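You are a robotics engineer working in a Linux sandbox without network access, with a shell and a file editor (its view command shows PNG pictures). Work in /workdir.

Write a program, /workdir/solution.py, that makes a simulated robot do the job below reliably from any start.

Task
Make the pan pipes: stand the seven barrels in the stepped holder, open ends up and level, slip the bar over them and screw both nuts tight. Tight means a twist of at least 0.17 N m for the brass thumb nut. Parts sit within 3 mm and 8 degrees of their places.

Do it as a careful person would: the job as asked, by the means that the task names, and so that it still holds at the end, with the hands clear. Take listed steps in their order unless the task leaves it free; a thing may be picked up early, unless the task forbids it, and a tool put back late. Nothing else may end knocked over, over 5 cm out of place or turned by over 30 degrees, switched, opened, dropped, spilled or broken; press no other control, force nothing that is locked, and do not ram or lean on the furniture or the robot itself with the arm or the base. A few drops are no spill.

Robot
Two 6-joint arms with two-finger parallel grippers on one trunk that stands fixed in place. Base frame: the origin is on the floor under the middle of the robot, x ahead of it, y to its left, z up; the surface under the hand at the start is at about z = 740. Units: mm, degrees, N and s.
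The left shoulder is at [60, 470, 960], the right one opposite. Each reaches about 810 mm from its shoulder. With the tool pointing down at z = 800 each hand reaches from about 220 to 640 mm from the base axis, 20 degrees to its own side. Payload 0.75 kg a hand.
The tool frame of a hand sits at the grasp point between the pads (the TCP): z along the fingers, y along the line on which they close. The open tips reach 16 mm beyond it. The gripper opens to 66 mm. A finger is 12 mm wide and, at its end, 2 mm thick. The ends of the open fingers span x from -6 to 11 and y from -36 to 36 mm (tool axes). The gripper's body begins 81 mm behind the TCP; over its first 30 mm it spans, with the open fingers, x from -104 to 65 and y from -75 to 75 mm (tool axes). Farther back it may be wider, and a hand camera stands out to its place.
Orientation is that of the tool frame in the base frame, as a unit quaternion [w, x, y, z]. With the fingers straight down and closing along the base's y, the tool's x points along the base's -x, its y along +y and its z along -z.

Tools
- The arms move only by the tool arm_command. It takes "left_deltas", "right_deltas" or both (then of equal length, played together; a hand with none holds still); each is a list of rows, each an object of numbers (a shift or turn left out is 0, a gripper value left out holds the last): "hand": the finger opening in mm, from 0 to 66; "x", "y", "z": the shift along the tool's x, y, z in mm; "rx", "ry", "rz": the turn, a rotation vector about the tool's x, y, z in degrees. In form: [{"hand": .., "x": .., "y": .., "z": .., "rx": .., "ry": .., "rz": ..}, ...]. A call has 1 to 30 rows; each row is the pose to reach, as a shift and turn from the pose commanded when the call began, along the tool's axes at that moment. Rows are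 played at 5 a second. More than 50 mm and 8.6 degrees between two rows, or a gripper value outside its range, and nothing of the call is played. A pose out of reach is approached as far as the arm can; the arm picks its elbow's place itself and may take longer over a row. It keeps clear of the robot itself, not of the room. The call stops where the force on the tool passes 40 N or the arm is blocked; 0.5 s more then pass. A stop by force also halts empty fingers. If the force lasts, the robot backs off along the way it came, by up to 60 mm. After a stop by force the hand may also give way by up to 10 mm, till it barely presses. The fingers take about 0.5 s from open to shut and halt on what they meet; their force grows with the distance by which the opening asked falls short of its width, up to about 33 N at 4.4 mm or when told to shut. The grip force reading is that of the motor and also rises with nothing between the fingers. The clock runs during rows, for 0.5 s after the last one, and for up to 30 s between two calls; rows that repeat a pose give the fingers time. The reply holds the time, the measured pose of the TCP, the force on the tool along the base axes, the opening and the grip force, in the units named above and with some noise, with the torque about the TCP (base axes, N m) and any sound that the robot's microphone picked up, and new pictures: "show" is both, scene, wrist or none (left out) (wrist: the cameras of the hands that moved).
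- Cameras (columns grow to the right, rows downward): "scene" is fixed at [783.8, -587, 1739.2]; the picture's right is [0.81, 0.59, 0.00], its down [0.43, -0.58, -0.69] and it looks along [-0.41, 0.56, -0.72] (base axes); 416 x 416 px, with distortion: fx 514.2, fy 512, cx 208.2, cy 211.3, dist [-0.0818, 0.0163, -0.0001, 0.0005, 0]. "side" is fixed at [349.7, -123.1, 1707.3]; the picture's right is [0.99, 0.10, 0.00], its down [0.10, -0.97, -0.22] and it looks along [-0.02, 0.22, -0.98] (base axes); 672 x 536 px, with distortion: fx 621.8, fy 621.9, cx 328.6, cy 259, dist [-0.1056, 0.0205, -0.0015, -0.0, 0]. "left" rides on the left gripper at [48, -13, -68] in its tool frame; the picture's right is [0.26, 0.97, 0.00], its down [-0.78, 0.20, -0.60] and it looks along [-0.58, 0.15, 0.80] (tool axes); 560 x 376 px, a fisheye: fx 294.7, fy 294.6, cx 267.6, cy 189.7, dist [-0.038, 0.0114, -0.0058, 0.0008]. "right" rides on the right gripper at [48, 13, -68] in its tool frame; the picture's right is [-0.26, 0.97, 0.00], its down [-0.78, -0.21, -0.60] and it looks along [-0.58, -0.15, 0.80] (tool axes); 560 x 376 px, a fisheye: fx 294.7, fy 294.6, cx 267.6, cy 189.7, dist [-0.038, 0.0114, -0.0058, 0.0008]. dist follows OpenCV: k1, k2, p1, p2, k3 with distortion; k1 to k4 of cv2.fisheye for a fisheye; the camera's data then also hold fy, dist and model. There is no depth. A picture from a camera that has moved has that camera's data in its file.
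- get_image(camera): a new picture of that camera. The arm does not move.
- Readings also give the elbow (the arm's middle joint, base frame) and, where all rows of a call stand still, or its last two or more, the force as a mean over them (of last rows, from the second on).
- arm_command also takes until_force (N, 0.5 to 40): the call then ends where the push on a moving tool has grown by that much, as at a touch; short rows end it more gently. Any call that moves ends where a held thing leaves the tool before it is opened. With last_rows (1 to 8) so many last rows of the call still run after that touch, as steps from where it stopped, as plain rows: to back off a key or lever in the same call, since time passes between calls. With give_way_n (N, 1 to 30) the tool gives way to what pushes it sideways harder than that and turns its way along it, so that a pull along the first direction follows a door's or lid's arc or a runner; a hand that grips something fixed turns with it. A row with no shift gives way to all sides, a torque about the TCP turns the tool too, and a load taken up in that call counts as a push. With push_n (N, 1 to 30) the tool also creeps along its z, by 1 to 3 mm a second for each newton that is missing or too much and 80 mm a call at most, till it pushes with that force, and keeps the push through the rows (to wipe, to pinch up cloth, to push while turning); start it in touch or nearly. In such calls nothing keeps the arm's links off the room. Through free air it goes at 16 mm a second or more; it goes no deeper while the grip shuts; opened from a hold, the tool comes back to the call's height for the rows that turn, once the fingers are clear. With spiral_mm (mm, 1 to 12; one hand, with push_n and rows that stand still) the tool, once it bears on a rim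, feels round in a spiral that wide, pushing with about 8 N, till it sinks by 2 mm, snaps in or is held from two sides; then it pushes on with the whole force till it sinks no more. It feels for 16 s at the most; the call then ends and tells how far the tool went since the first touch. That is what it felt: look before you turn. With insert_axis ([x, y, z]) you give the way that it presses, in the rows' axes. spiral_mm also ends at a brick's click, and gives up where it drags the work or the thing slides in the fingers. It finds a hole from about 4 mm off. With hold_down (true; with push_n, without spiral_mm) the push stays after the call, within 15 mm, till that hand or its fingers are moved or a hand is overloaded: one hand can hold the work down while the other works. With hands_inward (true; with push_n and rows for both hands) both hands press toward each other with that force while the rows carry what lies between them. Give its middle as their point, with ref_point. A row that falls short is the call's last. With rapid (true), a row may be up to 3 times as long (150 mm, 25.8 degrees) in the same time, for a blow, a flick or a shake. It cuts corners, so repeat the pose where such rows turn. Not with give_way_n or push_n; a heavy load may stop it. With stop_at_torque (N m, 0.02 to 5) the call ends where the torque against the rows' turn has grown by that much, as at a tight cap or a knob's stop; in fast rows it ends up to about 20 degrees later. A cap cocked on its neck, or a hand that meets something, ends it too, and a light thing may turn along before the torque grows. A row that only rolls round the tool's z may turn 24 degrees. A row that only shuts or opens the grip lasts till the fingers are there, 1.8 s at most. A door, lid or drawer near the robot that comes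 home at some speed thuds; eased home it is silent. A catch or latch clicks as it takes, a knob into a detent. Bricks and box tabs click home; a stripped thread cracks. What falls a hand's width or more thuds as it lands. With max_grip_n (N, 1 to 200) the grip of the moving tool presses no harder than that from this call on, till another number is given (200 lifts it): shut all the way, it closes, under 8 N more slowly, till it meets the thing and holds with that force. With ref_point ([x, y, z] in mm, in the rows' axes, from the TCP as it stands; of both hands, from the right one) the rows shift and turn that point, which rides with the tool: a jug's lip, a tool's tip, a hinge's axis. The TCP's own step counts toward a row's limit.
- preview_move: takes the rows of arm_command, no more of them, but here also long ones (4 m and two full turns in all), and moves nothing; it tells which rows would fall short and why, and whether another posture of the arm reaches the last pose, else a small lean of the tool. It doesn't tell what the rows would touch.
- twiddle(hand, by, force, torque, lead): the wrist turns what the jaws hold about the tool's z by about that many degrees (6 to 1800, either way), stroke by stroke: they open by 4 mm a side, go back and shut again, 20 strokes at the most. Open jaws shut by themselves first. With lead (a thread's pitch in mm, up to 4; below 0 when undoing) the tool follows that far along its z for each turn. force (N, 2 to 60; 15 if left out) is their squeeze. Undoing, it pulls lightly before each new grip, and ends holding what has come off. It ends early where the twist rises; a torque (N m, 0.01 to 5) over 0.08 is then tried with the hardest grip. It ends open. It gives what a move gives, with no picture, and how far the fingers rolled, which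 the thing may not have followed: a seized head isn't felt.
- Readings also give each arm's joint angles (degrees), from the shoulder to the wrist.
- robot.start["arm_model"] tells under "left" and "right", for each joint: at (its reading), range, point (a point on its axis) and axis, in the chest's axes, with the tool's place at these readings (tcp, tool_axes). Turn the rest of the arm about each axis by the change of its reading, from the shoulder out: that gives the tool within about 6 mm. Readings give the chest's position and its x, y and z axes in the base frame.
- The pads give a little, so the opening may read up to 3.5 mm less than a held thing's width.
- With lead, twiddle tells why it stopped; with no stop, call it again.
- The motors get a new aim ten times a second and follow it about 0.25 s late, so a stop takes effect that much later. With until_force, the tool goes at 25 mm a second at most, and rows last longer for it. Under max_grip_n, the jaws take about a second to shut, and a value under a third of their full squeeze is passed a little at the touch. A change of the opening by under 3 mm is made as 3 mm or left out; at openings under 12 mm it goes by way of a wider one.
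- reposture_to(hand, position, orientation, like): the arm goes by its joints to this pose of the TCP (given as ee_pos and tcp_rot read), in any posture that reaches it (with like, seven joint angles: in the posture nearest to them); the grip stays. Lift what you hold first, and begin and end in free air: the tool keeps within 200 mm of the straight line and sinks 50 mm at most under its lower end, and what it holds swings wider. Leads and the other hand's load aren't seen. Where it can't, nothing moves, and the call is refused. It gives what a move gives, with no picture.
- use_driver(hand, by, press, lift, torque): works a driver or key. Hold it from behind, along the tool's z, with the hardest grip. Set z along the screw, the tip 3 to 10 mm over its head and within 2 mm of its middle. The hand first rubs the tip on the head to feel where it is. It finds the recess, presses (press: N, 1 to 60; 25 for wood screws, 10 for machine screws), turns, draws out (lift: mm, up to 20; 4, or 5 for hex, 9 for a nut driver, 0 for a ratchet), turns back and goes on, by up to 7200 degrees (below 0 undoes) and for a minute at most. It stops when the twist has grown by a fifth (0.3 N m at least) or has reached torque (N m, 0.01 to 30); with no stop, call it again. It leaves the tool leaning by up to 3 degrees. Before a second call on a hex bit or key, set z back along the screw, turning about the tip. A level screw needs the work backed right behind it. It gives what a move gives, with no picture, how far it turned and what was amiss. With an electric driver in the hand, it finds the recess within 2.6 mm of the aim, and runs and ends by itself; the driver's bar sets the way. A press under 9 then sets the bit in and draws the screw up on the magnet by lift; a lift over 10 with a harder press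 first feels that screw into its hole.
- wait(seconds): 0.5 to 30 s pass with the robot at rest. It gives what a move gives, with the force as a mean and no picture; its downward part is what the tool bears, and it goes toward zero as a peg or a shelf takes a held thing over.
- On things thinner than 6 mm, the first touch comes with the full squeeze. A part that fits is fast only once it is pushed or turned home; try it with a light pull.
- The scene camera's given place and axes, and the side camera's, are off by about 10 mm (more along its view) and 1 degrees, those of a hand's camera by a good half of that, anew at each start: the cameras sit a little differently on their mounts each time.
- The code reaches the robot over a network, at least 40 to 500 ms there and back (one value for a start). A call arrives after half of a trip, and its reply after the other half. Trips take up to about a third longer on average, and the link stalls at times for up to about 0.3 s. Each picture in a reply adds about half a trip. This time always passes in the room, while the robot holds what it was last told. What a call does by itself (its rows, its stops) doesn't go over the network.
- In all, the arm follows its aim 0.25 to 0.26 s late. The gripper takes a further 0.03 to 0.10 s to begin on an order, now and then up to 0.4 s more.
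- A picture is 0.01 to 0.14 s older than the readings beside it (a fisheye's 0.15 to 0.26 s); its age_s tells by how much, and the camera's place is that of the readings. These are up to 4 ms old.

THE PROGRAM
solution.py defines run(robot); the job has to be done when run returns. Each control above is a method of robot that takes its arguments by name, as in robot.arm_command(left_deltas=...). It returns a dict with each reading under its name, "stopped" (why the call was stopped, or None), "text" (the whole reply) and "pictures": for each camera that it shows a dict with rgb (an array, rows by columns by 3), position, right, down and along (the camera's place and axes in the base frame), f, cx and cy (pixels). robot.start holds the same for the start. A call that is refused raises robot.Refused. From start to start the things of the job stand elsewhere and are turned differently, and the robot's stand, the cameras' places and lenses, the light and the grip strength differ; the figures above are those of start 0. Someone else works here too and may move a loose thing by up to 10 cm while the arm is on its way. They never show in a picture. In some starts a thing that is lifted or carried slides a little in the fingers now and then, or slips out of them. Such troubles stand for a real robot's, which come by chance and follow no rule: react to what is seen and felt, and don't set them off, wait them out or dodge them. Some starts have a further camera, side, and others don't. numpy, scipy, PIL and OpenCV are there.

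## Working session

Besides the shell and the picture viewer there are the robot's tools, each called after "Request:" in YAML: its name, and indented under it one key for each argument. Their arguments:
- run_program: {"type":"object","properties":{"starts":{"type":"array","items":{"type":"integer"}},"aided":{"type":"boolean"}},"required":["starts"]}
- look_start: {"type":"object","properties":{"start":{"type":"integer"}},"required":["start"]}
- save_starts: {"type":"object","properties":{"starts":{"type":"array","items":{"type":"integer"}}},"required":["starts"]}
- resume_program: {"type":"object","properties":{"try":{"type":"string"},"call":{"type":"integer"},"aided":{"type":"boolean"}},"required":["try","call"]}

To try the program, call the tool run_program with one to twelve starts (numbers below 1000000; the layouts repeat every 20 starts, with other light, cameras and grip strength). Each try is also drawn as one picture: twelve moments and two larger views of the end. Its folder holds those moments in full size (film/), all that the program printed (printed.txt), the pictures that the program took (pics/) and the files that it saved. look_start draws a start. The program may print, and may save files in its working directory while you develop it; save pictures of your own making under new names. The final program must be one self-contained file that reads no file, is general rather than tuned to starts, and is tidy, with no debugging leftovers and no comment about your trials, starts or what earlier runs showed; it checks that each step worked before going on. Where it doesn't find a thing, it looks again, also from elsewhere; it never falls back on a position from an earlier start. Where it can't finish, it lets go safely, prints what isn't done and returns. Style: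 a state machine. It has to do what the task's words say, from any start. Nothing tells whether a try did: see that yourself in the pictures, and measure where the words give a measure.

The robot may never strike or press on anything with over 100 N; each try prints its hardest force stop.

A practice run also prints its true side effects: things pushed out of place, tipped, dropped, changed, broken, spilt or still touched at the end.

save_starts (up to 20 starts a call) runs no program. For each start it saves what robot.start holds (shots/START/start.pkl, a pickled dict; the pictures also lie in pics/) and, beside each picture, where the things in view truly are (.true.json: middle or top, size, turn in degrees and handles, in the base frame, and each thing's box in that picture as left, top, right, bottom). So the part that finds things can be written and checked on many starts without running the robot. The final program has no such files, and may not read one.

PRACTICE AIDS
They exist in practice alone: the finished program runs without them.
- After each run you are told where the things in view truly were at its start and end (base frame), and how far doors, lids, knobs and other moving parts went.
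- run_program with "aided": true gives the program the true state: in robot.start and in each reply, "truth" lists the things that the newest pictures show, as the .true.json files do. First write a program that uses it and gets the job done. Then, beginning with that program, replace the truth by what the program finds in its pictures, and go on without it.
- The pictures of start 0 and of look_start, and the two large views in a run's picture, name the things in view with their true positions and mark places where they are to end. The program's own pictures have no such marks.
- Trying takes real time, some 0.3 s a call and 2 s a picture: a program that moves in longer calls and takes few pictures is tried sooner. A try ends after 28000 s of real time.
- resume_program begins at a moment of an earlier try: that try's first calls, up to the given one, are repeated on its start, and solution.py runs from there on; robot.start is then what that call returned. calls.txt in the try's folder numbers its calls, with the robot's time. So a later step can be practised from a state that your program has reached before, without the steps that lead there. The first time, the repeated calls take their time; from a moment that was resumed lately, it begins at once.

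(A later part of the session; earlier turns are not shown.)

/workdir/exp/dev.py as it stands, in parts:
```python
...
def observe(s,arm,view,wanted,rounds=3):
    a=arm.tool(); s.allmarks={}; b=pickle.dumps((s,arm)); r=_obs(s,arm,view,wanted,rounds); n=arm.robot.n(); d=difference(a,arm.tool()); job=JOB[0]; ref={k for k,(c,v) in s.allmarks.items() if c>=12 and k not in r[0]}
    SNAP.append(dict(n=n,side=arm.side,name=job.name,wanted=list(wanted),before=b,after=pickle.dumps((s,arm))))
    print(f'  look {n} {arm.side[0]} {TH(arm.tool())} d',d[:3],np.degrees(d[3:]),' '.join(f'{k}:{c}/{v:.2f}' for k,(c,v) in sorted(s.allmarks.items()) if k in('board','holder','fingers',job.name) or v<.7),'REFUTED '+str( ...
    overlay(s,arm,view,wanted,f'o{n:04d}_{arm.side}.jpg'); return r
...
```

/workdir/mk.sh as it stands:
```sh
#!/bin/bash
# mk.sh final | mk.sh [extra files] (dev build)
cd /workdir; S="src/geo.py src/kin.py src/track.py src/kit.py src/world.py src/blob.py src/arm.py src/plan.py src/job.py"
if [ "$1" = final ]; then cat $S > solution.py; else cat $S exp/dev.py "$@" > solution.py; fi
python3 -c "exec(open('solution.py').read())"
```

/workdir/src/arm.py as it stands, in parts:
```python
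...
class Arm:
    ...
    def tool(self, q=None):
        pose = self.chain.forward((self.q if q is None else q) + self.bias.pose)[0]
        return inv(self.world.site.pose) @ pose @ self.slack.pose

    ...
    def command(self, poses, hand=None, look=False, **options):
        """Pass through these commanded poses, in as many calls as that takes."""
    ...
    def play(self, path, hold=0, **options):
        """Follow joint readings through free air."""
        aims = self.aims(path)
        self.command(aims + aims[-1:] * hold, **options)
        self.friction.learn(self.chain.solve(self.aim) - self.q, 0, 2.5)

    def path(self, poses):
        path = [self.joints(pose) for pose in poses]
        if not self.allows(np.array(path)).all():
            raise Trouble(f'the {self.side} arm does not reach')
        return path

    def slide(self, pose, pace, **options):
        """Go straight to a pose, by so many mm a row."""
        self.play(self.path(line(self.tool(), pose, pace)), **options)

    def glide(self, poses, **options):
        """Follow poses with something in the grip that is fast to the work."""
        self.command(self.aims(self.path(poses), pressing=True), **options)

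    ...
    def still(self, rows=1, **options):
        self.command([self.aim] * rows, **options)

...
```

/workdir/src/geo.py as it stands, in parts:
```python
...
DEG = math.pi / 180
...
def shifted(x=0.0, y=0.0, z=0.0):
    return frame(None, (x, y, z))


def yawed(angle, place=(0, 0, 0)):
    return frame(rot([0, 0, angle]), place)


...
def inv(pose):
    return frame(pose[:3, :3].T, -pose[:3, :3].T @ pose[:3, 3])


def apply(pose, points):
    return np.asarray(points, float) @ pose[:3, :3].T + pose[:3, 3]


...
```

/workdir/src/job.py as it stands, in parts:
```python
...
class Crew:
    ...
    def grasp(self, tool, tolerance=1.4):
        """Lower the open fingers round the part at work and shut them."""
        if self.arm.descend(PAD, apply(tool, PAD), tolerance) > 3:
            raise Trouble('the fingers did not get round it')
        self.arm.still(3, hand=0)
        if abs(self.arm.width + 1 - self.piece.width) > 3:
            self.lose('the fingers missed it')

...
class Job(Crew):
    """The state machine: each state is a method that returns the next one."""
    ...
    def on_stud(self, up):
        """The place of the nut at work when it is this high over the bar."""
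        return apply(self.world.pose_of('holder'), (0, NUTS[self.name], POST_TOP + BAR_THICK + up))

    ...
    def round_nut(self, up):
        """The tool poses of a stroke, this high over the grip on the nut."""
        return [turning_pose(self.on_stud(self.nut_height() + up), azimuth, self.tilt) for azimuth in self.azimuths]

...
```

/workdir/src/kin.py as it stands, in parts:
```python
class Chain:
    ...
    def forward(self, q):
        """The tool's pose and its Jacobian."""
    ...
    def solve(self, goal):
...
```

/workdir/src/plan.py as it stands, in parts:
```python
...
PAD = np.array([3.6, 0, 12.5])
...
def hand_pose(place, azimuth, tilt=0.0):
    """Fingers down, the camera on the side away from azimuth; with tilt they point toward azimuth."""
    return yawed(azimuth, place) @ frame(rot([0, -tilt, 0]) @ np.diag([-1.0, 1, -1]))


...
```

```bash
cd /workdir; cat > exp/x_tight.py <<'E'

RESUME=('027_start2',350)
def nut_truth(job):
    o=job.robot.log[-1][2]; c=apply(job.world.site.pose,job.on_stud(0))
    return [(t['yaw'],t['centre']) for t in o.get('truth') or [] if 'nut' in t['name'] and np.hypot(*(t['centre']-c)[:2])<20]
def report(job,tag):
    s=job.arm; o=job.robot.log[-1][2]; w,x,y,z=o[s.side+'_tcp_rot']; R=Rotation.from_quat([x,y,z,w]).as_matrix()
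    print(f"   {tag} torque {-R[:,2]@o[s.side+'_moment']:.3f} F {o[s.side+'_force']} w {s.width} g {o[s.side+'_grip_force']} q6 {s.q[5]/DEG:.1f} lag6 {(s.chain.solve(s.aim)-s.q)[5]/DEG:.2f}",'nut in tool',apply(inv(s.tool()),job.on_stud(9)),nut_truth(job))
def short(job,xc,up,total,step=4):
    arm=job.arm; az=job.azimuths[0]
    pose=lambda u: hand_pose(job.on_stud(7+u),az,0)@shifted(-xc,0,-PAD[2])
    arm.slide(pose(26),4,hold=2,look=True); job.observe(); arm.slide(pose(14),3)
    job.grasp(pose(up),1); print(f'-- short xc {xc} up {up}'); report(job,'grip')
    arm.command([arm.chain.forward(arm.q+arm.friction.sag.mean(0))[0]]*2); report(job,'neutral')
    a0=arm.aim
    for k in range(step,total+1,step):
        arm.command([a0@yawed(k*DEG)]*2); report(job,f'{k:3d}')
    arm.still(3,hand=32); report(job,'open')
    arm.slide(shifted(z=26)@arm.tool(),4)
def stroke(job):
    arm=job.arm; poses=job.round_nut(-2)
    job.observe(); arm.slide(job.round_nut(14)[0],3); job.grasp(job.round_nut(0)[0],2)
    arm.glide(poses[1:61]); arm.still(3,hand=32); arm.slide(shifted(z=26)@arm.tool(),4)
    arm.play(arm.path(job.round_nut(26)[60::-1]),hold=2,look=True)
    for xc,up,total in ((1.5,0,100),(1.5,0,40),(3.6,0,40),(0,0,40),(1.5,-2.5,40),(1.5,3,40),(1.5,0,40)):
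        try: short(job,xc,up,total)
        except Trouble as t:
            print('trouble',t); arm.still(3,hand=32); arm.slide(shifted(z=26)@arm.tool(),4)
Job.stroke=stroke
E
./mk.sh exp/x_tight.py; grep -n "^35[01]\b" runs/027_start2/calls.txt | cut -c1-200
```

```text
350:350 963.1 s arm_command
351:351 965.5 s arm_command
```

Request:
resume_program:
  try: "027_start2"
  call: 350
  aided: true

```text
start 2: the program ran to its end; ended at 1218 s after 157 calls; force stops 0; side effects: none; picture: runs/028_start2/film.png
truly, at the start (base frame, mm): red felt pen barrel middle [508.0, 205.0, 806.0], turned -90.0 degrees; orange felt pen barrel middle [448.0, -145.0, 800.0], turned -90.0 degrees; yellow felt pen barrel middle [508.0, -115.0, 794.0], turned -90.0 degrees; green felt pen barrel middle [508.0, 265.0, 792.0], turned -90.0 degrees; blue felt pen barrel middle [388.0, 175.0, 788.0], turned -90.0 degrees; purple felt pen barrel middle [448.0, 235.0, 784.0], turned -90.0 degrees; pink felt pen barrel middle [508.0, -175.0, 780.0], turned -90.0 degrees; slotted brown bar middle [398.0, 25.0, 763.0], turned -90.0 degrees; brass thumb nut middle [409.0, 233.0, 758.0], turned 81.0 degrees; brass thumb nut middle [502.0, -275.0, 747.0], turned 123.0 degrees; stepped pipe holder middle [493.0, 45.0, 806.0], turned -90.0 degrees; pan pipes kit board middle [448.0, 45.0, 758.0], turned -90.0 degrees
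truly, at the end (base frame, mm): red felt pen barrel middle [493.0, 96.0, 814.0], turned -10.0 degrees; orange felt pen barrel middle [493.0, 80.0, 820.0], turned -136.0 degrees; yellow felt pen barrel middle [493.0, 62.0, 826.0], turned -106.0 degrees; green felt pen barrel middle [493.0, 45.0, 828.0], turned -70.0 degrees; blue felt pen barrel middle [493.0, 29.0, 832.0], turned -67.0 degrees; purple felt pen barrel middle [493.0, 12.0, 836.0], turned -32.0 degrees; pink felt pen barrel middle [493.0, -6.0, 840.0], turned -123.0 degrees; slotted brown bar middle [492.0, 44.0, 846.0], turned -90.0 degrees; brass thumb nut middle [493.0, 133.0, 857.0], turned 9.0 degrees; brass thumb nut middle [502.0, -275.0, 747.0], turned 123.0 degrees; stepped pipe holder middle [493.0, 45.0, 806.0], turned -90.0 degrees; pan pipes kit board middle [448.0, 45.0, 758.0], turned -90.0 degrees
...........................................................
............................................................
............................................................
............................................................
............................................................
............................................................
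............................................................
............................................................
............................................................
............................................................
............................................................
............................................................
............................................................
............................................................
............................................................
............................................................
............................................................
............................................................
............................................................
............................................................
............................................................
............................................................
............................................................
............................................................
............................................................
............................................................
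............................................................
............................................................
............................................................
............................................................
............................................................
............................................................
............................................................
............................................................
............................................................
............................................................
............................................................
............................................................
............................................................
............................................................
............................................................
```

```bash
cd /workdir; grep -v "^\.\.\." runs/028_start2/printed.txt | cut -c1-190
```

```text
  look 350 l th-1 az128 d [ 0.2  0.3 -0.1] [0.1 0.  0. ] board:400/0.95 fingers:138/0.87 holder:36/0.89 left nut:79/0.91  | est-true [ 0.3 -1.  -0.2] tilt 0/0
      descend 352 0.3 (-1.5 0.7 9) (-0.2 -0.2 -2|2)
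      glide 60 torque 0.08 F [4.3, -2.5, 7.2] w 23.5 height 0.7 turns 5.3 th-1 az-112 pad [-0.4  0.6  4.5] [([493.0, 46.0, 806.0], 0), ([493.0, 46.0, 807.0], 0), 127.0]
  look 361 l th-1 az128 d [0.3 0.1 0.2] [-0.1  0.1  0. ] bar:98/0.67 board:387/0.94 fingers:136/0.90 holder:38/0.92 left nut:81/0.98  | est-true [ 0.2 -1.1  0.8] tilt 0/0
      descend 363 1.0 (-1.0 -0.5 10) (-0.4 -0.9 -4|2)
-- short xc 1.5 up 0
   grip torque 0.031 F [-8.0, 5.5, 1.6] w 23.3 g 21.1 q6 166.3 lag6 -0.05 nut in tool [0.6 0.3 7.1] [(127.0, [492.0, 134.0, 857.0])]
   neutral torque -0.036 F [-2.0, 1.3, -3.2] w 23.3 g 20.8 q6 166.3 lag6 0.17 nut in tool [ 1.3 -0.4  7. ] [(127.0, [492.0, 134.0, 857.0])]
     4 torque 0.089 F [3.0, -1.9, -2.6] w 23.3 g 20.9 q6 162.5 lag6 -0.05 nut in tool [ 1.2 -0.4  7. ] [(124.0, [492.0, 134.0, 857.0])]
     8 torque 0.090 F [1.8, -2.3, -3.7] w 23.3 g 20.8 q6 158.8 lag6 -0.37 nut in tool [ 1.2 -0.4  7. ] [(120.0, [492.0, 134.0, 857.0])]
    12 torque 0.078 F [2.4, -2.9, -2.3] w 23.3 g 21.0 q6 155.0 lag6 -0.55 nut in tool [ 1.1 -0.4  7. ] [(116.0, [492.0, 134.0, 857.0])]
    16 torque 0.068 F [2.2, -2.1, -2.1] w 23.3 g 20.8 q6 151.0 lag6 -0.50 nut in tool [ 1.  -0.4  7. ] [(112.0, [492.0, 134.0, 857.0])]
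    20 torque 0.080 F [3.5, -2.2, -3.1] w 23.3 g 21.0 q6 147.1 lag6 -0.67 nut in tool [ 0.9 -0.4  7. ] [(108.0, [492.0, 134.0, 857.0])]
    24 torque 0.091 F [2.0, -2.6, -3.3] w 23.3 g 21.3 q6 143.1 lag6 -0.66 nut in tool [ 0.9 -0.5  7. ] [(104.0, [492.0, 134.0, 857.0])]
    28 torque 0.151 F [1.9, -2.0, -3.3] w 23.3 g 21.3 q6 138.8 lag6 -0.35 nut in tool [ 0.8 -0.4  7. ] [(100.0, [492.0, 134.0, 857.0])]
    32 torque 0.137 F [6.3, -5.6, -0.7] w 23.3 g 20.9 q6 134.9 lag6 -0.44 nut in tool [ 0.9 -0.3  7.1] [(96.0, [492.0, 134.0, 857.0])]
    36 torque 0.164 F [-4.2, 1.9, -5.1] w 23.3 g 21.1 q6 131.0 lag6 -0.55 nut in tool [ 0.8 -1.2  7.2] [(93.0, [491.0, 134.0, 857.0])]
    40 torque 0.110 F [2.0, -1.9, -2.0] w 23.3 g 20.7 q6 127.1 lag6 -0.65 nut in tool [ 0.7 -1.3  7.3] [(89.0, [491.0, 134.0, 857.0])]
    44 torque 0.149 F [2.2, -1.0, -2.4] w 23.3 g 20.9 q6 122.7 lag6 -0.27 nut in tool [ 0.6 -1.2  7.3] [(85.0, [491.0, 134.0, 857.0])]
    48 torque 0.129 F [1.9, -2.3, -1.8] w 23.3 g 21.3 q6 118.9 lag6 -0.42 nut in tool [ 0.5 -1.1  7.3] [(81.0, [491.0, 134.0, 857.0])]
    52 torque 0.250 F [2.0, -2.5, -3.1] w 23.3 g 21.2 q6 115.1 lag6 -0.65 nut in tool [ 0.2 -0.8  7.3] [(78.0, [492.0, 134.0, 857.0])]
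    56 torque 0.334 F [-6.6, 4.1, -6.1] w 23.5 g 21.4 q6 111.1 lag6 -0.68 nut in tool [-0.9 -1.2  8.5] [(78.0, [491.0, 133.0, 858.0])]
    60 torque 0.250 F [4.0, -4.0, -1.9] w 23.5 g 21.3 q6 107.0 lag6 -0.56 nut in tool [-1.3 -0.1  8.5] [(77.0, [492.0, 133.0, 858.0])]
    64 torque 0.233 F [-2.3, 0.9, -4.3] w 23.8 g 20.6 q6 103.1 lag6 -0.64 nut in tool [-2.4 -0.7  8.5] [(77.0, [492.0, 133.0, 858.0])]
    68 torque 0.142 F [-1.6, -0.1, -4.4] w 23.5 g 20.7 q6 98.7 lag6 -0.24 nut in tool [-3.6 -1.   8.4] [(77.0, [491.0, 133.0, 858.0])]
    72 torque 0.113 F [-1.7, 0.5, -4.4] w 23.3 g 21.4 q6 94.8 lag6 -0.33 nut in tool [-3.6 -0.7  7.5] [(77.0, [492.0, 134.0, 857.0])]
    76 torque 0.172 F [0.5, -1.5, -4.7] w 23.1 g 21.5 q6 90.8 lag6 -0.33 nut in tool [-4.3 -0.4  8. ] [(76.0, [493.0, 134.0, 857.0])]
    80 torque 0.169 F [0.9, -2.5, -2.5] w 23.1 g 20.9 q6 87.0 lag6 -0.52 nut in tool [-5.5 -0.6  8.2] [(76.0, [492.0, 134.0, 857.0])]
    84 torque 0.069 F [0.7, -2.3, -2.7] w 22.7 g 20.5 q6 82.6 lag6 -0.18 nut in tool [-5.9 -0.1  8.1] [(76.0, [493.0, 134.0, 857.0])]
    88 torque 0.041 F [-2.3, -0.1, -4.0] w 22.0 g 20.8 q6 78.6 lag6 -0.18 nut in tool [-6.1  0.3  8.1] [(76.0, [494.0, 134.0, 857.0])]
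    92 torque 0.039 F [2.9, -5.4, -0.3] w 21.3 g 20.6 q6 74.5 lag6 -0.10 nut in tool [-6.1  1.   8.1] [(76.0, [495.0, 134.0, 857.0])]
    96 torque 0.080 F [2.8, -4.3, 0.5] w 20.9 g 21.1 q6 70.7 lag6 -0.27 nut in tool [-6.2  1.3  8.2] [(76.0, [495.0, 134.0, 857.0])]
   100 torque 0.160 F [2.5, -4.3, 0.3] w 20.5 g 21.0 q6 67.0 lag6 -0.53 nut in tool [-6.2  1.6  8.4] [(76.0, [496.0, 134.0, 857.0])]
   open torque 0.089 F [3.2, -2.7, -0.3] w 32.3 g 0.1 q6 66.6 lag6 -0.16 nut in tool [-2.7  0.2  8.6] [(76.0, [493.0, 134.0, 857.0])]
  look 394 l th-1 az128 d [-0.4 -0.  -0.3] [ 0.1  0.1 -0. ] board:404/0.95 fingers:138/0.87 holder:33/0.97 left nut:79/0.94  | est-true [ 0.2 -1.1  0.8] tilt 0/0
      descend 397 2.3 (-4.2 0.4 8) (-2.7 0.4 -4|2) (-2.2 0.4 -4|6)
-- short xc 1.5 up 0
   grip torque -0.010 F [-3.6, 2.1, 4.0] w 24.0 g 21.1 q6 165.7 lag6 -0.07 nut in tool [ 2.4 -0.2  6.4] [(76.0, [493.0, 133.0, 857.0])]
   neutral torque -0.068 F [-3.4, 2.2, -2.3] w 24.0 g 21.1 q6 165.9 lag6 0.24 nut in tool [ 2.9 -0.2  6.5] [(76.0, [493.0, 134.0, 857.0])]
     4 torque 0.252 F [1.0, -1.5, -3.0] w 24.0 g 20.7 q6 162.8 lag6 -0.69 nut in tool [2.1 0.2 6.5] [(76.0, [493.0, 133.0, 857.0])]
     8 torque 0.221 F [2.5, -1.5, -2.5] w 24.0 g 20.7 q6 159.0 lag6 -0.88 nut in tool [2.2 0.3 6.7] [(75.0, [493.0, 134.0, 857.0])]
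    12 torque 0.210 F [3.6, -2.0, -0.7] w 24.0 g 21.0 q6 154.6 lag6 -0.52 nut in tool [2.4 0.3 6.7] [(75.0, [493.0, 134.0, 857.0])]
    16 torque 0.121 F [1.6, -1.6, -0.9] w 23.8 g 20.9 q6 150.3 lag6 -0.18 nut in tool [2.7 0.4 6.7] [(75.0, [493.0, 134.0, 857.0])]
    20 torque 0.140 F [2.4, -1.1, -2.2] w 23.5 g 20.6 q6 146.3 lag6 -0.20 nut in tool [2.9 0.4 6.7] [(75.0, [493.0, 134.0, 857.0])]
    24 torque 0.250 F [2.6, -2.5, -2.5] w 23.5 g 20.9 q6 142.7 lag6 -0.61 nut in tool [3.  0.4 6.8] [(75.0, [493.0, 134.0, 857.0])]
    28 torque 0.301 F [1.5, -1.7, -3.0] w 23.5 g 20.9 q6 138.8 lag6 -0.72 nut in tool [3.7 0.6 7.1] [(75.0, [493.0, 134.0, 857.0])]
    32 torque 0.270 F [1.5, -0.5, -3.2] w 23.8 g 20.6 q6 134.7 lag6 -0.64 nut in tool [4.1 0.6 6.9] [(74.0, [493.0, 134.0, 857.0])]
    36 torque 0.242 F [0.7, 0.5, -2.6] w 24.0 g 21.3 q6 130.9 lag6 -0.81 nut in tool [4.6 0.3 6.9] [(74.0, [493.0, 134.0, 857.0])]
    40 torque 0.088 F [4.7, -3.0, -0.9] w 24.2 g 20.7 q6 126.5 lag6 -0.41 nut in tool [4.8 0.1 7.2] [(74.0, [493.0, 133.0, 857.0])]
   open torque 0.071 F [-0.3, 0.6, -1.4] w 31.9 g 0.1 q6 126.3 lag6 -0.21 nut in tool [ 4.7 -0.3  5.9] [(74.0, [493.0, 133.0, 857.0])]
  look 412 l th-1 az128 d [ 0.2 -0.   0.2] [-0.1 -0.3  0. ] board:400/0.96 fingers:134/0.87 holder:49/0.92 left nut:79/0.92  | est-true [ 0.5 -0.3  0.7] tilt 0/0
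      descend 418 1.4 (-3.2 -0.1 8) (0.7 1.3 -4|1) (-1.2 -0.8 -4|1) (-1.4 -0.7 -4|2) (-1.3 -0.6 -4|2) (-1.3 -0.7 -4|3)
-- short xc 3.6 up 0
   grip torque 0.060 F [-4.3, 2.4, 2.3] w 23.8 g 20.9 q6 165.6 lag6 0.02 nut in tool [3.9 0.4 6.8] [(74.0, [494.0, 134.0, 857.0])]
   neutral torque -0.119 F [1.4, -1.2, -2.7] w 23.8 g 21.1 q6 165.7 lag6 0.38 nut in tool [3.8 0.4 6.9] [(74.0, [493.0, 134.0, 857.0])]
     4 torque 0.280 F [2.0, -2.6, -2.2] w 24.0 g 21.0 q6 162.8 lag6 -0.68 nut in tool [4.  0.2 6.9] [(74.0, [493.0, 134.0, 857.0])]
     8 torque 0.230 F [1.6, -2.1, -2.9] w 24.0 g 21.2 q6 158.6 lag6 -0.50 nut in tool [4.2 0.2 6.9] [(74.0, [493.0, 134.0, 857.0])]
    12 torque 0.210 F [1.7, -2.0, -1.8] w 24.0 g 20.9 q6 154.9 lag6 -0.77 nut in tool [4.8 0.2 7.2] [(73.0, [493.0, 134.0, 857.0])]
    16 torque 0.141 F [0.8, -1.2, -2.4] w 24.0 g 21.2 q6 150.7 lag6 -0.57 nut in tool [4.3 0.2 7.1] [(73.0, [493.0, 134.0, 857.0])]
    20 torque 0.130 F [2.3, -2.0, -1.5] w 23.8 g 21.3 q6 146.7 lag6 -0.63 nut in tool [ 4.4 -0.   7.2] [(73.0, [493.0, 134.0, 857.0])]
    24 torque 0.160 F [1.0, -1.7, -2.0] w 23.5 g 20.7 q6 142.7 lag6 -0.61 nut in tool [ 4.5 -0.1  7.4] [(73.0, [493.0, 134.0, 857.0])]
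    28 torque 0.241 F [0.7, -0.5, -3.1] w 23.5 g 21.4 q6 138.9 lag6 -0.81 nut in tool [5.3 0.2 7.4] [(73.0, [493.0, 134.0, 857.0])]
    32 torque 0.320 F [1.8, -2.1, -1.8] w 23.8 g 21.0 q6 134.7 lag6 -0.59 nut in tool [5.6 0.  7.5] [(73.0, [493.0, 134.0, 857.0])]
    36 torque 0.301 F [2.5, -1.5, -2.3] w 24.0 g 21.4 q6 131.0 lag6 -0.91 nut in tool [ 5.7 -0.1  7.4] [(73.0, [493.0, 134.0, 857.0])]
    40 torque 0.221 F [2.2, -1.2, -1.9] w 24.0 g 20.8 q6 126.8 lag6 -0.66 nut in tool [ 6.  -0.4  7.4] [(72.0, [493.0, 134.0, 857.0])]
   open torque 0.060 F [-0.2, -0.6, -1.3] w 31.9 g 0.1 q6 126.0 lag6 0.09 nut in tool [ 5.1 -1.1  7.6] [(72.0, [493.0, 134.0, 857.0])]
  look 433 l th-0 az128 d [-0.  -0.2  0.1] [-0.   0.1  0. ] bar:103/0.69 board:390/0.96 fingers:133/0.88 holder:52/0.90 left nut:78/0.94  | est-true [ 0.6 -1.3  0.7] tilt 0/0
      descend 437 0.6 (0.3 0.5 11) (0.1 0.6 4|1) (0.6 0.1 2|2) (0.5 0.4 0|0)
-- short xc 0 up 0
   grip torque 0.062 F [-7.6, 4.4, 0.5] w 23.5 g 20.9 q6 166.3 lag6 0.12 nut in tool [ 0.2  0.3 10.2] [(72.0, [494.0, 134.0, 857.0])]
   neutral torque 0.083 F [-3.8, 2.5, -6.0] w 23.5 g 20.9 q6 166.3 lag6 0.22 nut in tool [ 1.8 -0.7 10.7] [(73.0, [492.0, 134.0, 857.0])]
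     4 torque 0.309 F [8.8, -7.5, 0.2] w 23.8 g 20.8 q6 163.4 lag6 -0.88 nut in tool [ 0.8  0.2 10.3] [(72.0, [493.0, 134.0, 857.0])]
     8 torque 0.289 F [6.7, -6.2, -1.1] w 24.0 g 20.9 q6 159.3 lag6 -0.75 nut in tool [ 0.9  0.3 10.3] [(72.0, [493.0, 134.0, 857.0])]
    12 torque 0.211 F [0.2, -1.3, -3.1] w 24.0 g 21.1 q6 155.0 lag6 -0.43 nut in tool [ 1.9 -0.1 10.1] [(72.0, [493.0, 134.0, 857.0])]
    16 torque 0.201 F [-4.7, 3.5, -3.8] w 24.0 g 20.5 q6 151.1 lag6 -0.52 nut in tool [ 2.7 -0.4 10.3] [(72.0, [493.0, 134.0, 857.0])]
    20 torque 0.103 F [-5.0, 4.3, -3.9] w 23.8 g 20.8 q6 146.5 lag6 0.09 nut in tool [ 2.9 -0.8 10.4] [(72.0, [493.0, 134.0, 857.0])]
    24 torque 0.179 F [-0.2, 0.0, -2.3] w 23.5 g 21.0 q6 143.3 lag6 -0.76 nut in tool [ 2.7  0.  10.7] [(72.0, [493.0, 134.0, 857.0])]
    28 torque 0.218 F [1.1, -1.0, -2.6] w 23.5 g 21.1 q6 139.2 lag6 -0.68 nut in tool [ 3.   0.1 10.8] [(72.0, [493.0, 134.0, 857.0])]
    32 torque 0.342 F [-5.5, 4.6, -4.6] w 23.5 g 20.8 q6 135.1 lag6 -0.55 nut in tool [ 3.3 -0.4 10.9] [(71.0, [493.0, 134.0, 857.0])]
    36 torque 0.263 F [-2.3, 1.9, -3.4] w 24.0 g 20.9 q6 131.2 lag6 -0.65 nut in tool [ 3.1 -0.2 11.1] [(71.0, [493.0, 134.0, 857.0])]
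    40 torque 0.193 F [-3.9, 2.6, -4.1] w 24.0 g 20.9 q6 127.2 lag6 -0.62 nut in tool [ 3.   0.  11.5] [(71.0, [493.0, 133.0, 857.0])]
   open torque 0.101 F [-4.7, 3.5, -2.0] w 31.9 g 0.1 q6 126.5 lag6 0.08 nut in tool [ 2.8 -1.2 12.1] [(71.0, [493.0, 134.0, 857.0])]
  look 452 l th-1 az128 d [ 0.1 -0.1 -0. ] [-0.   0.1 -0. ] board:394/0.95 fingers:134/0.87 holder:50/0.94 left nut:76/0.93  | est-true [ 0.5 -1.4  0.7] tilt 0/0
      descend 454 1.9 (-4.8 1.2 8) (-1.9 -0.1 -1|6)
-- short xc 1.5 up -2.5
   grip torque 0.062 F [-6.2, 4.2, 4.2] w 23.5 g 21.0 q6 165.8 lag6 -0.14 nut in tool [ 2.7 -0.   6.6] [(71.0, [493.0, 133.0, 857.0])]
   neutral torque 0.049 F [1.8, -1.7, -2.0] w 23.5 g 21.5 q6 165.8 lag6 0.25 nut in tool [ 2.7 -0.   6.7] [(71.0, [493.0, 133.0, 857.0])]
     4 torque 0.110 F [1.2, -2.3, -2.9] w 23.5 g 21.1 q6 162.6 lag6 -0.61 nut in tool [2.7 0.2 6.7] [(68.0, [494.0, 133.0, 857.0])]
     8 torque 0.149 F [3.5, -2.8, -1.5] w 23.5 g 21.2 q6 158.5 lag6 -0.52 nut in tool [2.7 0.2 6.7] [(64.0, [494.0, 133.0, 857.0])]
    12 torque 0.110 F [3.5, -2.7, -2.5] w 23.5 g 21.4 q6 154.5 lag6 -0.51 nut in tool [2.9 0.2 6.7] [(60.0, [494.0, 133.0, 857.0])]
    16 torque 0.158 F [7.7, -6.1, -0.1] w 23.5 g 20.8 q6 150.8 lag6 -0.77 nut in tool [2.9 0.2 6.6] [(56.0, [494.0, 133.0, 857.0])]
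    20 torque 0.163 F [-2.1, 1.1, -3.8] w 23.5 g 21.3 q6 146.6 lag6 -0.58 nut in tool [ 3.5 -0.7  6.6] [(52.0, [493.0, 134.0, 857.0])]
    24 torque 0.159 F [3.0, -2.9, -2.0] w 23.5 g 21.1 q6 142.7 lag6 -0.68 nut in tool [ 3.4 -0.8  6.6] [(48.0, [493.0, 134.0, 857.0])]
    28 torque 0.259 F [2.8, -0.7, -3.1] w 23.5 g 20.7 q6 138.5 lag6 -0.50 nut in tool [ 3.4 -1.   6.6] [(44.0, [492.0, 134.0, 857.0])]
    32 torque 0.190 F [2.4, -2.5, -2.6] w 23.5 g 21.3 q6 134.6 lag6 -0.57 nut in tool [ 3.4 -1.1  6.6] [(40.0, [492.0, 134.0, 857.0])]
    36 torque 0.199 F [1.8, -2.2, -2.3] w 23.5 g 20.9 q6 130.6 lag6 -0.55 nut in tool [ 3.3 -1.1  6.7] [(36.0, [492.0, 134.0, 857.0])]
    40 torque 0.159 F [2.4, -2.3, -1.4] w 23.5 g 21.2 q6 126.4 lag6 -0.35 nut in tool [ 3.1 -0.8  6.7] [(32.0, [493.0, 134.0, 857.0])]
   open torque 0.059 F [2.1, -1.8, -1.1] w 31.7 g 0.0 q6 126.0 lag6 0.04 nut in tool [ 2.3 -1.4  6.8] [(32.0, [493.0, 134.0, 857.0])]
  look 469 l th-1 az128 d [-0.  -0.1 -0.1] [ 0.1 -0.   0. ] board:392/0.95 fingers:136/0.90 holder:53/1.00 left nut:79/1.00  | est-true [ 0.6 -1.3  0.7] tilt 0/0
      descend 476 1.1 (-1.1 -1.6 9) (1.5 0.0 0|1) (-1.4 -0.6 1|-1) (1.6 -0.2 1|1) (-2.6 -0.4 2|-2) (1.3 -0.5 1|1) (-0.6 1.0 1|-2)
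-- short xc 1.5 up 3
   grip torque 0.050 F [-3.6, 1.8, 0.1] w 23.8 g 20.9 q6 166.1 lag6 -0.26 nut in tool [ 2.9 -0.5 15.1] [(32.0, [493.0, 134.0, 857.0])]
   neutral torque 0.019 F [3.7, -3.1, -0.1] w 23.8 g 21.3 q6 166.1 lag6 -0.02 nut in tool [ 2.6 -1.1 15.3] [(32.0, [492.0, 133.0, 857.0])]
     4 torque 0.141 F [-0.7, 0.4, -0.4] w 23.5 g 20.9 q6 162.4 lag6 -0.27 nut in tool [ 3.4 -1.4 15.5] [(32.0, [492.0, 133.0, 857.0])]
     8 torque 0.189 F [4.9, -4.0, -0.2] w 23.5 g 21.2 q6 158.4 lag6 -0.27 nut in tool [ 2.2 -0.3 15.5] [(32.0, [493.0, 133.0, 857.0])]
    12 torque 0.321 F [-1.9, 1.3, 0.2] w 23.5 g 21.1 q6 154.6 lag6 -0.48 nut in tool [ 3.5 -1.  15.6] [(32.0, [493.0, 133.0, 857.0])]
    16 torque 0.239 F [4.1, -3.0, 0.4] w 24.0 g 20.9 q6 150.6 lag6 -0.51 nut in tool [ 2.5 -0.4 15.6] [(32.0, [493.0, 133.0, 857.0])]
    20 torque 0.211 F [-0.8, -0.2, -0.4] w 24.0 g 20.7 q6 146.5 lag6 -0.38 nut in tool [ 3.3 -0.5 15.8] [(32.0, [493.0, 133.0, 857.0])]
    24 torque 0.201 F [-1.4, 2.3, 0.8] w 24.0 g 20.7 q6 142.7 lag6 -0.61 nut in tool [ 3.6 -0.8 15.9] [(32.0, [493.0, 133.0, 857.0])]
    28 torque 0.141 F [-1.6, 1.3, 0.6] w 24.0 g 21.4 q6 138.4 lag6 -0.30 nut in tool [ 3.6 -0.9 15.9] [(32.0, [492.0, 133.0, 857.0])]
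    32 torque 0.021 F [4.0, -3.1, -1.1] w 23.5 g 20.6 q6 134.1 lag6 -0.00 nut in tool [ 2.3 -0.4 15.9] [(32.0, [493.0, 133.0, 857.0])]
    36 torque 0.181 F [4.9, -3.3, -0.2] w 23.5 g 21.2 q6 130.6 lag6 -0.48 nut in tool [ 2.6 -0.4 16. ] [(32.0, [493.0, 133.0, 857.0])]
    40 torque 0.320 F [3.9, -4.2, 0.1] w 23.5 g 21.1 q6 127.0 lag6 -0.85 nut in tool [ 2.7 -0.5 16. ] [(32.0, [493.0, 133.0, 857.0])]
   open torque 0.031 F [2.9, -2.5, -1.3] w 31.5 g 0.1 q6 126.3 lag6 -0.22 nut in tool [ 2.2 -1.4 16.1] [(32.0, [493.0, 133.0, 857.0])]
  look 491 l th0 az128 d [-0.1  0.3 -0. ] [0. 0. 0.] board:394/0.94 fingers:133/0.85 holder:45/0.96 left nut:84/0.98  | est-true [ 0.6 -0.5  0.6] tilt 0/0
      descend 493 0.4 (-1.1 0.5 10) (0.1 -0.4 -4|3)
-- short xc 1.5 up 0
   grip torque 0.048 F [0.4, -0.3, 4.0] w 23.8 g 21.2 q6 165.9 lag6 0.28 nut in tool [0.7 0.3 6.6] [(32.0, [494.0, 133.0, 857.0])]
   neutral torque 0.048 F [7.8, -6.3, 0.6] w 23.8 g 21.3 q6 165.9 lag6 0.09 nut in tool [0.9 0.2 6.7] [(32.0, [494.0, 133.0, 857.0])]
     4 torque 0.141 F [6.1, -4.7, -1.0] w 23.5 g 20.8 q6 162.7 lag6 -0.69 nut in tool [1.6 0.  6.6] [(32.0, [494.0, 133.0, 857.0])]
     8 torque 0.171 F [6.7, -5.3, -1.5] w 23.5 g 20.9 q6 158.3 lag6 -0.32 nut in tool [2.  0.1 6.6] [(30.0, [494.0, 133.0, 857.0])]
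    12 torque 0.161 F [1.1, -0.7, -3.7] w 23.5 g 20.4 q6 154.5 lag6 -0.55 nut in tool [2.2 0.1 6.7] [(27.0, [493.0, 133.0, 857.0])]
    16 torque 0.171 F [0.8, -0.6, -3.4] w 23.5 g 21.5 q6 150.3 lag6 -0.36 nut in tool [ 2.5 -0.1  6.7] [(24.0, [493.0, 133.0, 857.0])]
    20 torque 0.219 F [1.3, -1.1, -2.7] w 23.5 g 21.5 q6 146.4 lag6 -0.40 nut in tool [ 2.6 -0.2  6.7] [(20.0, [493.0, 133.0, 857.0])]
    24 torque 0.180 F [0.9, -1.8, -3.1] w 23.5 g 20.6 q6 142.7 lag6 -0.70 nut in tool [ 2.7 -0.3  6.8] [(17.0, [493.0, 133.0, 857.0])]
    28 torque 0.201 F [-4.2, 3.0, -2.9] w 23.5 g 21.0 q6 138.5 lag6 -0.53 nut in tool [ 2.8 -0.5  6.8] [(13.0, [493.0, 133.0, 857.0])]
    32 torque 0.161 F [-3.2, 3.1, -4.0] w 23.5 g 21.0 q6 134.6 lag6 -0.64 nut in tool [ 3.  -0.7  6.9] [(10.0, [493.0, 133.0, 857.0])]
    36 torque 0.292 F [-4.5, 2.4, -2.6] w 23.8 g 21.1 q6 130.8 lag6 -0.81 nut in tool [ 3.1 -0.5  7. ] [(9.0, [493.0, 134.0, 857.0])]
    40 torque 0.179 F [0.2, 1.0, -1.8] w 24.0 g 21.1 q6 126.4 lag6 -0.49 nut in tool [ 3.4 -0.7  7.3] [(9.0, [493.0, 134.0, 857.0])]
   open torque 0.080 F [-0.1, -0.1, -0.7] w 31.9 g 0.1 q6 125.9 lag6 0.06 nut in tool [ 3.3 -0.3  7.4] [(9.0, [493.0, 133.0, 857.0])]
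Not done: left nut, right nut
END t 1218.1 calls 507 real 1200
```

```bash
cd /workdir; ls runs; ls -la exp | head -70; for r in runs/0{0,1,2}*; do n=$(grep -c "torq\|Mz\|tq" $r/printed.txt 2>/dev/null); [ "$n" != 0 ] && echo $r $n; done
```

```text
002_start0
003_start5
003_start6
003_start7
004_start5
005_start1
005_start10
005_start2
005_start8
006_start1
007_start1
008_start3
009_start3
010_start3
011_start5
012_start5
013_start5
014_start5
015_start5
016_start5
017_start5
018_start0
018_start11
018_start17
019_start3
020_start3
021_start3
022_start3
022_start5
023_start3
023_start5
024_start3
024_start5
025_start0
025_start2
025_start3
025_start4
026_start1
026_start10
026_start11
026_start17
026_start2
026_start9
027_start1
027_start12
027_start13
027_start16
027_start19
027_start2
028_start2
total 226380
drwxr-xr-x  2 agent agent      4096 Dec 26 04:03 .
drwxr-xr-x 11 agent agent      4096 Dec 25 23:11 ..
-rw-r--r--  1 agent agent      1195 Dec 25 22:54 a1.py
-rw-r--r--  1 agent agent      1527 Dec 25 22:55 a2.py
-rw-r--r--  1 agent agent      1285 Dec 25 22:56 a3.py
-rw-r--r--  1 agent agent       413 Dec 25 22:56 a4.py
-rw-r--r--  1 agent agent       840 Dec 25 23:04 a5.py
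-rw-r--r--  1 agent agent       925 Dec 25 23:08 a6.py
-rw-r--r--  1 agent agent      1172 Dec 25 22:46 ba0.py
-rw-r--r--  1 agent agent  49359317 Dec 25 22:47 ba1.pkl
-rw-r--r--  1 agent agent      1550 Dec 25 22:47 ba1.py
-rw-r--r--  1 agent agent       853 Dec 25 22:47 balib.py
-rw-r--r--  1 agent agent      1845 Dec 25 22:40 base.py
-rw-r--r--  1 agent agent      2711 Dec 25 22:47 bf.py
-rw-r--r--  1 agent agent      3250 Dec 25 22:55 bf2.py
-rw-r--r--  1 agent agent      7714 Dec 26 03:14 dev.py
-rw-r--r--  1 agent agent      1196 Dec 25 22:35 e1.py
-rw-r--r--  1 agent agent      1639 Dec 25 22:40 e2.py
-rw-r--r--  1 agent agent       827 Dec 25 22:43 e3.py
-rw-r--r--  1 agent agent      1492 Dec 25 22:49 e4.py
-rw-r--r--  1 agent agent      1218 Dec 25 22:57 e5.py
-rw-r--r--  1 agent agent      1100 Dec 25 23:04 e6.py
-rw-r--r--  1 agent agent       662 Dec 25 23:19 e7.py
-rw-r--r--  1 agent agent       989 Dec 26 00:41 f1.py
-rw-r--r--  1 agent agent      1246 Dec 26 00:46 f2.py
-rw-r--r--  1 agent agent      1773 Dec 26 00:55 f4.py
-rw-r--r--  1 agent agent      1891 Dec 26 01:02 f5.py
-rw-r--r--  1 agent agent      2028 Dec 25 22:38 g0.py
-rw-r--r--  1 agent agent       639 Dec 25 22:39 k0.py
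-rw-r--r--  1 agent agent       860 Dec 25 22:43 k1.py
-rw-r--r--  1 agent agent      1277 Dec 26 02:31 lib.py
-rw-r--r--  1 agent agent      4346 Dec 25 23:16 model.py
-rw-r--r--  1 agent agent      1340 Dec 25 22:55 mounts.pkl
-rw-r--r--  1 agent agent       410 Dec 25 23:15 replay.py
-rw-r--r--  1 agent agent      1554 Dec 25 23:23 setup.py
-rw-r--r--  1 agent agent      4056 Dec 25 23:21 t1.py
-rw-r--r--  1 agent agent      2021 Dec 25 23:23 t2.py
-rw-r--r--  1 agent agent      4605 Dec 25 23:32 t3.py
-rw-r--r--  1 agent agent      2467 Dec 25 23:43 t4.py
-rw-r--r--  1 agent agent      1921 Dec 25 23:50 t5.py
-rw-r--r--  1 agent agent      1538 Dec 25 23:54 t6.py
-rw-r--r--  1 agent agent       521 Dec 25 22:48 tb.py
-rw-r--r--  1 agent agent  51888055 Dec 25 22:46 views.pkl
-rw-r--r--  1 agent agent 130378875 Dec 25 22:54 views2.pkl
-rw-r--r--  1 agent agent      1827 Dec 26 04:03 x_tight.py
runs/015_start5 2
runs/016_start5 2
runs/017_start5 18
runs/025_start0 37
runs/025_start2 54
runs/025_start3 23
runs/025_start4 29
runs/026_start10 30
runs/026_start11 57
runs/026_start17 30
runs/026_start9 55
runs/027_start1 22
runs/027_start12 26
runs/027_start13 29
runs/027_start16 23
runs/027_start19 28
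runs/027_start2 53
runs/028_start2 107
```

```bash
cd /workdir; cat exp/t6.py; grep -v "^\.\.\." runs/017_start5/printed.txt | cut -c1-220 | head -90; echo; grep -v "^\.\.\." runs/016_start5/printed.txt | cut -c1-220 | tail -40
```

```text
def truth(r,name,b):
    return [(np.array(t['centre'])-b,t['tilt'],t['yaw']) for t in r.get('truth',[]) if name in t['name']]
def run(robot):
    robot=Rec(robot)
    try:
        tr=robot.start['truth']
        b=np.array([t for t in tr if 'board' in t['name']][0]['centre'],float); b[2]=740
        c,tilt,_=max(truth(robot.start,'nut',b),key=lambda n:n[1]); side='left' if c[1]>0 else 'right'; print(c,tilt)
        w,arms=setup(robot,(side,)); a=arms[side]; sg=1 if c[1]>0 else -1
        for up,az,t,back in [(220,0,0,80),(150,0,0,40),(150,-1,0,30),(150,1,0,30),(100,0,0,20),(100,-1.5,0,20),(100,1.5,0,20),(60,0,0,0),(60,-1.5,0,0),(60,1.5,0,0)]:
            if tilt==180 and up<150: up+=50
            q=a.joints(hand_pose(c+[0,0,up],-sg*.5+az,t)@shifted(back,0,0))
            if q is None or abs(q[5])>3: continue
            a.swing(q,hold=2,show='wrist',hand=50); w.observe(a,a.view,ALL,4)
        a.slide(shifted(z=100)@a.tool(),15)
        if tilt==90:
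            for k in (0,1):
                T=inv(w.site.pose)@frame(np.array([[1,0,0],[0,0,1],[0,-1,0.]]),(350,-20,1230))@yawed(-k*math.pi/2)
                q=a.joints(T,np.radians([10,0,130,60,60,0])*[1,1,1,1,1,1]); print(q,np.degrees(a.q))
                w_,x,y,z=np.roll(Rotation.from_matrix((w.site.pose@T)[:3,:3]).as_quat(),1)
                r=robot.reposture_to(hand=side,position=list((w.site.pose@T)[:3,3]),orientation=[w_,x,y,z]); a.read(r); a.lose_aim()
                a.still(3,hand=36,show='both'); robot.get_image(camera='side')
    finally: robot.dump()
[-2.43  0.68 -0.35  0.    0.01 -0.01]
  phi 20.0 real 20.0 lag -0.28 [0.05, 0.2, 0.07] [-6.6, 5.2, 0.4] 23.5 [ 45.12  89.1  127.59] [(array([ 46.,  87., 117.]), 0, 33.0)] ]
  phi 40.0 real 40.1 lag -0.06 [-0.06, 0.03, 0.06] [-6.7, 6.3, 0.0] 23.5 [ 46.27  89.11 127.45] [(array([ 46.,  87., 117.]), 1, 13.0)] 
  phi 50.0 real 50.2 lag -0.08 [0.05, 0.06, 0.04] [-3.6, 3.4, -0.1] 23.5 [ 45.87  88.98 127.86] [(array([ 46.,  87., 118.]), 0, 3.0)] 
thr 0.05
  phi 48.5 real 48.2 lag 0.18 [-0.11, 0.06, -0.05] [-5.9, 5.5, -0.8] 23.5 [ 46.05  88.85 127.94] [(array([ 46.,  87., 118.]), 0, 5.0)] 
   !stopped 8 stopped in row 24 (left hand): the torque grew by the amount asked; the commanded pose is now the measured one
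  phi 77.5 real 71.0 lag 0.00 [-0.07, 0.12, -0.16] [1.1, -1.1, 0.1] 23.5 [ 46.85  88.79 127.65] [(array([ 46.,  87., 117.]), 1, -17.0)] ow 24 (left hand): the torque grew by the amount asked; the commanded pose is now th
thr 0.08
  phi 69.5 real 68.9 lag -0.16 [0.05, -0.13, -0.16] [5.8, -3.9, -1.0] 23.5 [ 46.72  88.91 127.53] [(array([ 46.,  87., 117.]), 1, -15.0)] 
   !stopped 10 stopped in row 6 (left hand): the torque grew by the amount asked; the commanded pose is now the measured one
  phi 98.5 real 74.4 lag 0.00 [0.02, 0.13, -0.08] [1.5, -1.4, 0.6] 23.3 [ 45.51  88.93 127.3 ] [(array([ 45.,  87., 117.]), 0, -20.0)] ow 6 (left hand): the torque grew by the amount asked; the commanded pose is now the 
thr 0.11
  phi 72.9 real 73.0 lag 0.66 [-0.19, -0.13, -0.09] [-2.6, 4.6, -0.1] 23.3 [ 45.26  88.98 127.35] [(array([ 45.,  88., 117.]), 0, -19.0)] 
   !stopped 12 stopped in row 4 (left hand): the torque grew by the amount asked; the commanded pose is now the measured one
  phi 101.9 real 74.5 lag 0.00 [0.0, 0.19, -0.17] [0.9, -1.3, 1.7] 23.3 [ 45.53  88.89 127.19] [(array([ 45.,  87., 117.]), 0, -20.0)] ow 4 (left hand): the torque grew by the amount asked; the commanded pose is now the 
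thr 0.14
  phi 73.0 real 72.5 lag -0.05 [0.03, 0.1, -0.16] [5.2, -4.5, -1.4] 23.3 [ 45.3   88.94 127.07] [(array([ 45.,  87., 117.]), 0, -18.0)] 
   !stopped 14 stopped in row 4 (left hand): the torque grew by the amount asked; the commanded pose is now the measured one
  phi 102.0 real 74.7 lag 0.00 [-0.01, 0.22, -0.2] [2.2, -1.3, -0.3] 23.3 [ 45.72  88.82 127.38] [(array([ 45.,  87., 117.]), 0, -20.0)] ow 4 (left hand): the torque grew by the amount asked; the commanded pose is now th
thr 0.17
  phi 73.2 real 73.0 lag 0.20 [0.11, 0.08, -0.17] [0.2, 0.5, -0.1] 23.3 [ 45.08  88.86 127.37] [(array([ 45.,  87., 117.]), 0, -18.0)] 
   !stopped 16 stopped in row 11 (left hand): the torque grew by the amount asked; the commanded pose is now the measured one
  phi 102.2 real 82.0 lag 0.00 [0.05, 0.17, -0.1] [1.6, -1.4, 1.5] 23.3 [ 46.02  88.61 127.31] [(array([ 45.,  88., 117.]), 0, -26.0)] ow 11 (left hand): the torque grew by the amount asked; the commanded pose is now the
thr 0.2
  phi 80.5 real 80.7 lag 0.51 [-0.1, -0.06, -0.17] [5.9, -5.1, -1.4] 23.3 [ 45.2   88.49 127.15] [(array([ 45.,  88., 117.]), 0, -24.0)] 
   !stopped 18 stopped in row 8 (left hand): the torque grew by the amount asked; the commanded pose is now the measured one
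  phi 109.5 real 86.0 lag 0.00 [-0.03, 0.15, -0.13] [0.9, -0.9, -0.1] 23.3 [ 44.27  88.8  128.21] [(array([ 44.,  88., 118.]), 1, -28.0)] ow 8 (left hand): the torque grew by the amount asked; the commanded pose is now t
thr 0.23
  phi 84.5 real 84.4 lag 0.26 [0.01, 0.06, -0.17] [-4.7, 5.8, 3.1] 23.3 [ 45.15  88.83 127.49] [(array([ 44.,  88., 117.]), 0, -28.0)] 
   !stopped 20 stopped in row 8 (left hand): the torque grew by the amount asked; the commanded pose is now the measured one
  phi 113.5 real 90.0 lag 0.00 [-0.07, 0.1, -0.01] [0.6, -0.8, 1.8] 23.3 [ 46.13  88.5  127.2 ] [(array([ 45.,  88., 117.]), 0, -32.0)] ed in row 8 (left hand): the torque grew by the amount asked; the commanded pose is 
thr 0.26
  phi 88.5 real 88.4 lag 0.29 [-0.01, 0.09, -0.21] [5.7, -3.3, -0.6] 23.3 [ 45.21  88.4  127.14] [(array([ 45.,  88., 117.]), 0, -31.0)] 
   !stopped 22 stopped in row 7 (left hand): the torque grew by the amount asked; the commanded pose is now the measured one
  phi 117.5 real 92.9 lag 0.00 [0.0, 0.14, -0.12] [1.1, -1.2, 0.6] 23.5 [ 45.01  88.21 127.37] [(array([ 44.,  88., 117.]), 1, -33.0)] ow 7 (left hand): the torque grew by the amount asked; the commanded pose is now the 
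thr 0.3
  phi 91.4 real 91.1 lag 0.10 [-0.11, -0.05, -0.17] [-1.2, 3.2, -0.5] 23.3 [ 45.09  88.3  127.37] [(array([ 45.,  88., 117.]), 0, -33.0)] 
   !stopped 24 stopped in row 4 (left hand): the torque grew by the amount asked; the commanded pose is now the measured one
  phi 120.4 real 93.4 lag 0.00 [0.02, 0.16, -0.13] [1.4, -1.5, -0.2] 23.5 [ 44.93  88.17 127.66] [(array([ 44.,  87., 118.]), 1, -34.0)] ow 4 (left hand): the torque grew by the amount asked; the commanded pose is now th
  phi 153.4 real 152.8 lag -1.11 [-0.06, -0.09, 0.25] [-3.9, 4.2, 0.4] 23.5 [ 45.19  88.07 126.96] [(array([ 45.,  88., 117.]), 0, -39.0)] 
  phi 213.4 real 212.8 lag -1.07 [0.02, 0.09, 0.22] [6.2, -5.0, -0.3] 23.5 [ 45.35  88.46 127.05] [(array([ 45.,  88., 117.]), 0, -40.0)] 
  phi 273.4 real 272.5 lag -1.21 [0.04, 0.06, 0.17] [5.6, -5.4, -1.1] 23.5 [ 45.28  88.08 126.71] [(array([ 45.,  88., 117.]), 0, -40.0)] 
[(array([ 45.,  88., 117.]), 0, -40.0)]

[-2.43  0.68 -0.35  0.    0.01 -0.01]
  phi 40.0 real 39.9 lag -0.25 [-0.05, 0.03, 0.08] [-7.0, 6.0, -0.1] 23.5 [ 46.1   89.09 127.75] [(array([ 46.,  87., 117.]), 1, 13.0)] 
   !stopped 5 stopped in row 13 (left hand): the torque grew by the amount asked; the commanded pose is now the measured one
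  phi 140.0 real 85.7 lag 0.00 [0.03, 0.16, -0.14] [1.0, -1.2, 1.0] 23.3 [ 46.81  89.02 127.17] [(array([ 45.,  88., 117.]), 0, -29.0)] ow 13 (left hand): the torque grew by the amount asked; the commanded pose is now th
  phi 86.7 real 85.9 lag -0.96 [0.16, -0.08, 0.16] [6.3, -6.2, -1.2] 23.3 [ 46.34  89.18 127.53] [(array([ 45.,  88., 117.]), 0, -29.0)] 
  phi 87.7 real 87.0 lag -0.79 [0.06, -0.14, 0.21] [0.7, -0.7, -3.0] 23.3 [ 46.    89.08 127.5 ] [(array([ 45.,  88., 117.]), 0, -30.0)] 
  phi 88.7 real 87.7 lag -1.26 [0.02, -0.04, 0.25] [-4.7, 4.5, -0.4] 23.3 [ 45.81  88.83 128.71] [(array([ 44.,  88., 118.]), 1, -30.0)] 
  phi 89.7 real 88.7 lag -1.33 [-0.09, -0.01, 0.21] [-4.3, 4.5, 2.1] 23.3 [ 46.59  88.76 127.36] [(array([ 45.,  88., 117.]), 0, -31.0)] 
  phi 90.7 real 89.8 lag -1.11 [0.08, -0.16, 0.2] [2.7, -1.5, -2.7] 23.3 [ 46.61  88.84 127.38] [(array([ 45.,  88., 117.]), 0, -31.0)] 
  phi 91.7 real 90.8 lag -1.18 [0.03, -0.16, 0.23] [3.8, -3.8, -2.6] 23.3 [ 46.15  88.9  127.35] [(array([ 45.,  88., 117.]), 0, -32.0)] 
  phi 92.7 real 91.7 lag -1.12 [-0.05, -0.19, 0.25] [-0.3, 0.5, -3.5] 23.5 [ 45.03  88.95 127.7 ] [(array([ 44.,  88., 117.]), 1, -33.0)] 
  phi 93.7 real 92.6 lag -1.34 [-0.03, -0.04, 0.32] [-4.2, 5.0, 0.2] 23.5 [ 45.29  88.68 129.04] [(array([ 44.,  88., 118.]), 1, -33.0)] 
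  phi 97.7 real 96.9 lag -1.03 [0.04, -0.1, 0.31] [-3.0, 3.5, 3.7] 23.5 [ 46.73  88.55 127.33] [(array([ 45.,  88., 117.]), 0, -36.0)] 
  phi 101.7 real 100.5 lag -1.39 [0.04, 0.06, 0.34] [1.3, -0.1, 2.3] 23.5 [ 45.98  88.65 127.31] [(array([ 45.,  88., 117.]), 0, -38.0)] 
  phi 105.7 real 104.6 lag -1.21 [-0.13, -0.12, 0.28] [-3.4, 2.4, -0.8] 23.6 [ 45.51  88.58 127.48] [(array([ 44.,  88., 117.]), 1, -39.0)] 
  phi 109.7 real 108.6 lag -1.24 [-0.01, 0.05, 0.29] [-2.8, 2.6, 0.6] 23.8 [ 45.66  88.51 127.58] [(array([ 44.,  88., 117.]), 1, -39.0)] 
  phi 113.7 real 112.6 lag -1.24 [-0.06, 0.02, 0.26] [-2.4, 2.9, 1.4] 23.8 [ 45.63  88.51 127.39] [(array([ 44.,  88., 117.]), 1, -40.0)] 
  phi 117.7 real 117.2 lag -0.71 [-0.14, -0.09, 0.23] [-4.2, 3.7, 0.1] 23.6 [ 45.82  88.36 127.51] [(array([ 44.,  88., 117.]), 1, -40.0)] 
  phi 121.7 real 120.8 lag -1.31 [-0.17, -0.04, 0.16] [-0.6, 0.5, 0.7] 23.5 [ 44.94  88.32 127.76] [(array([ 43.,  88., 117.]), 1, -40.0)] 
  phi 125.7 real 124.8 lag -1.30 [-0.11, -0.04, 0.25] [0.2, 0.1, 0.1] 23.3 [ 45.27  88.28 127.58] [(array([ 44.,  88., 117.]), 1, -40.0)] 
[(array([ 45.,  88., 117.]), 0, -40.0)]
```

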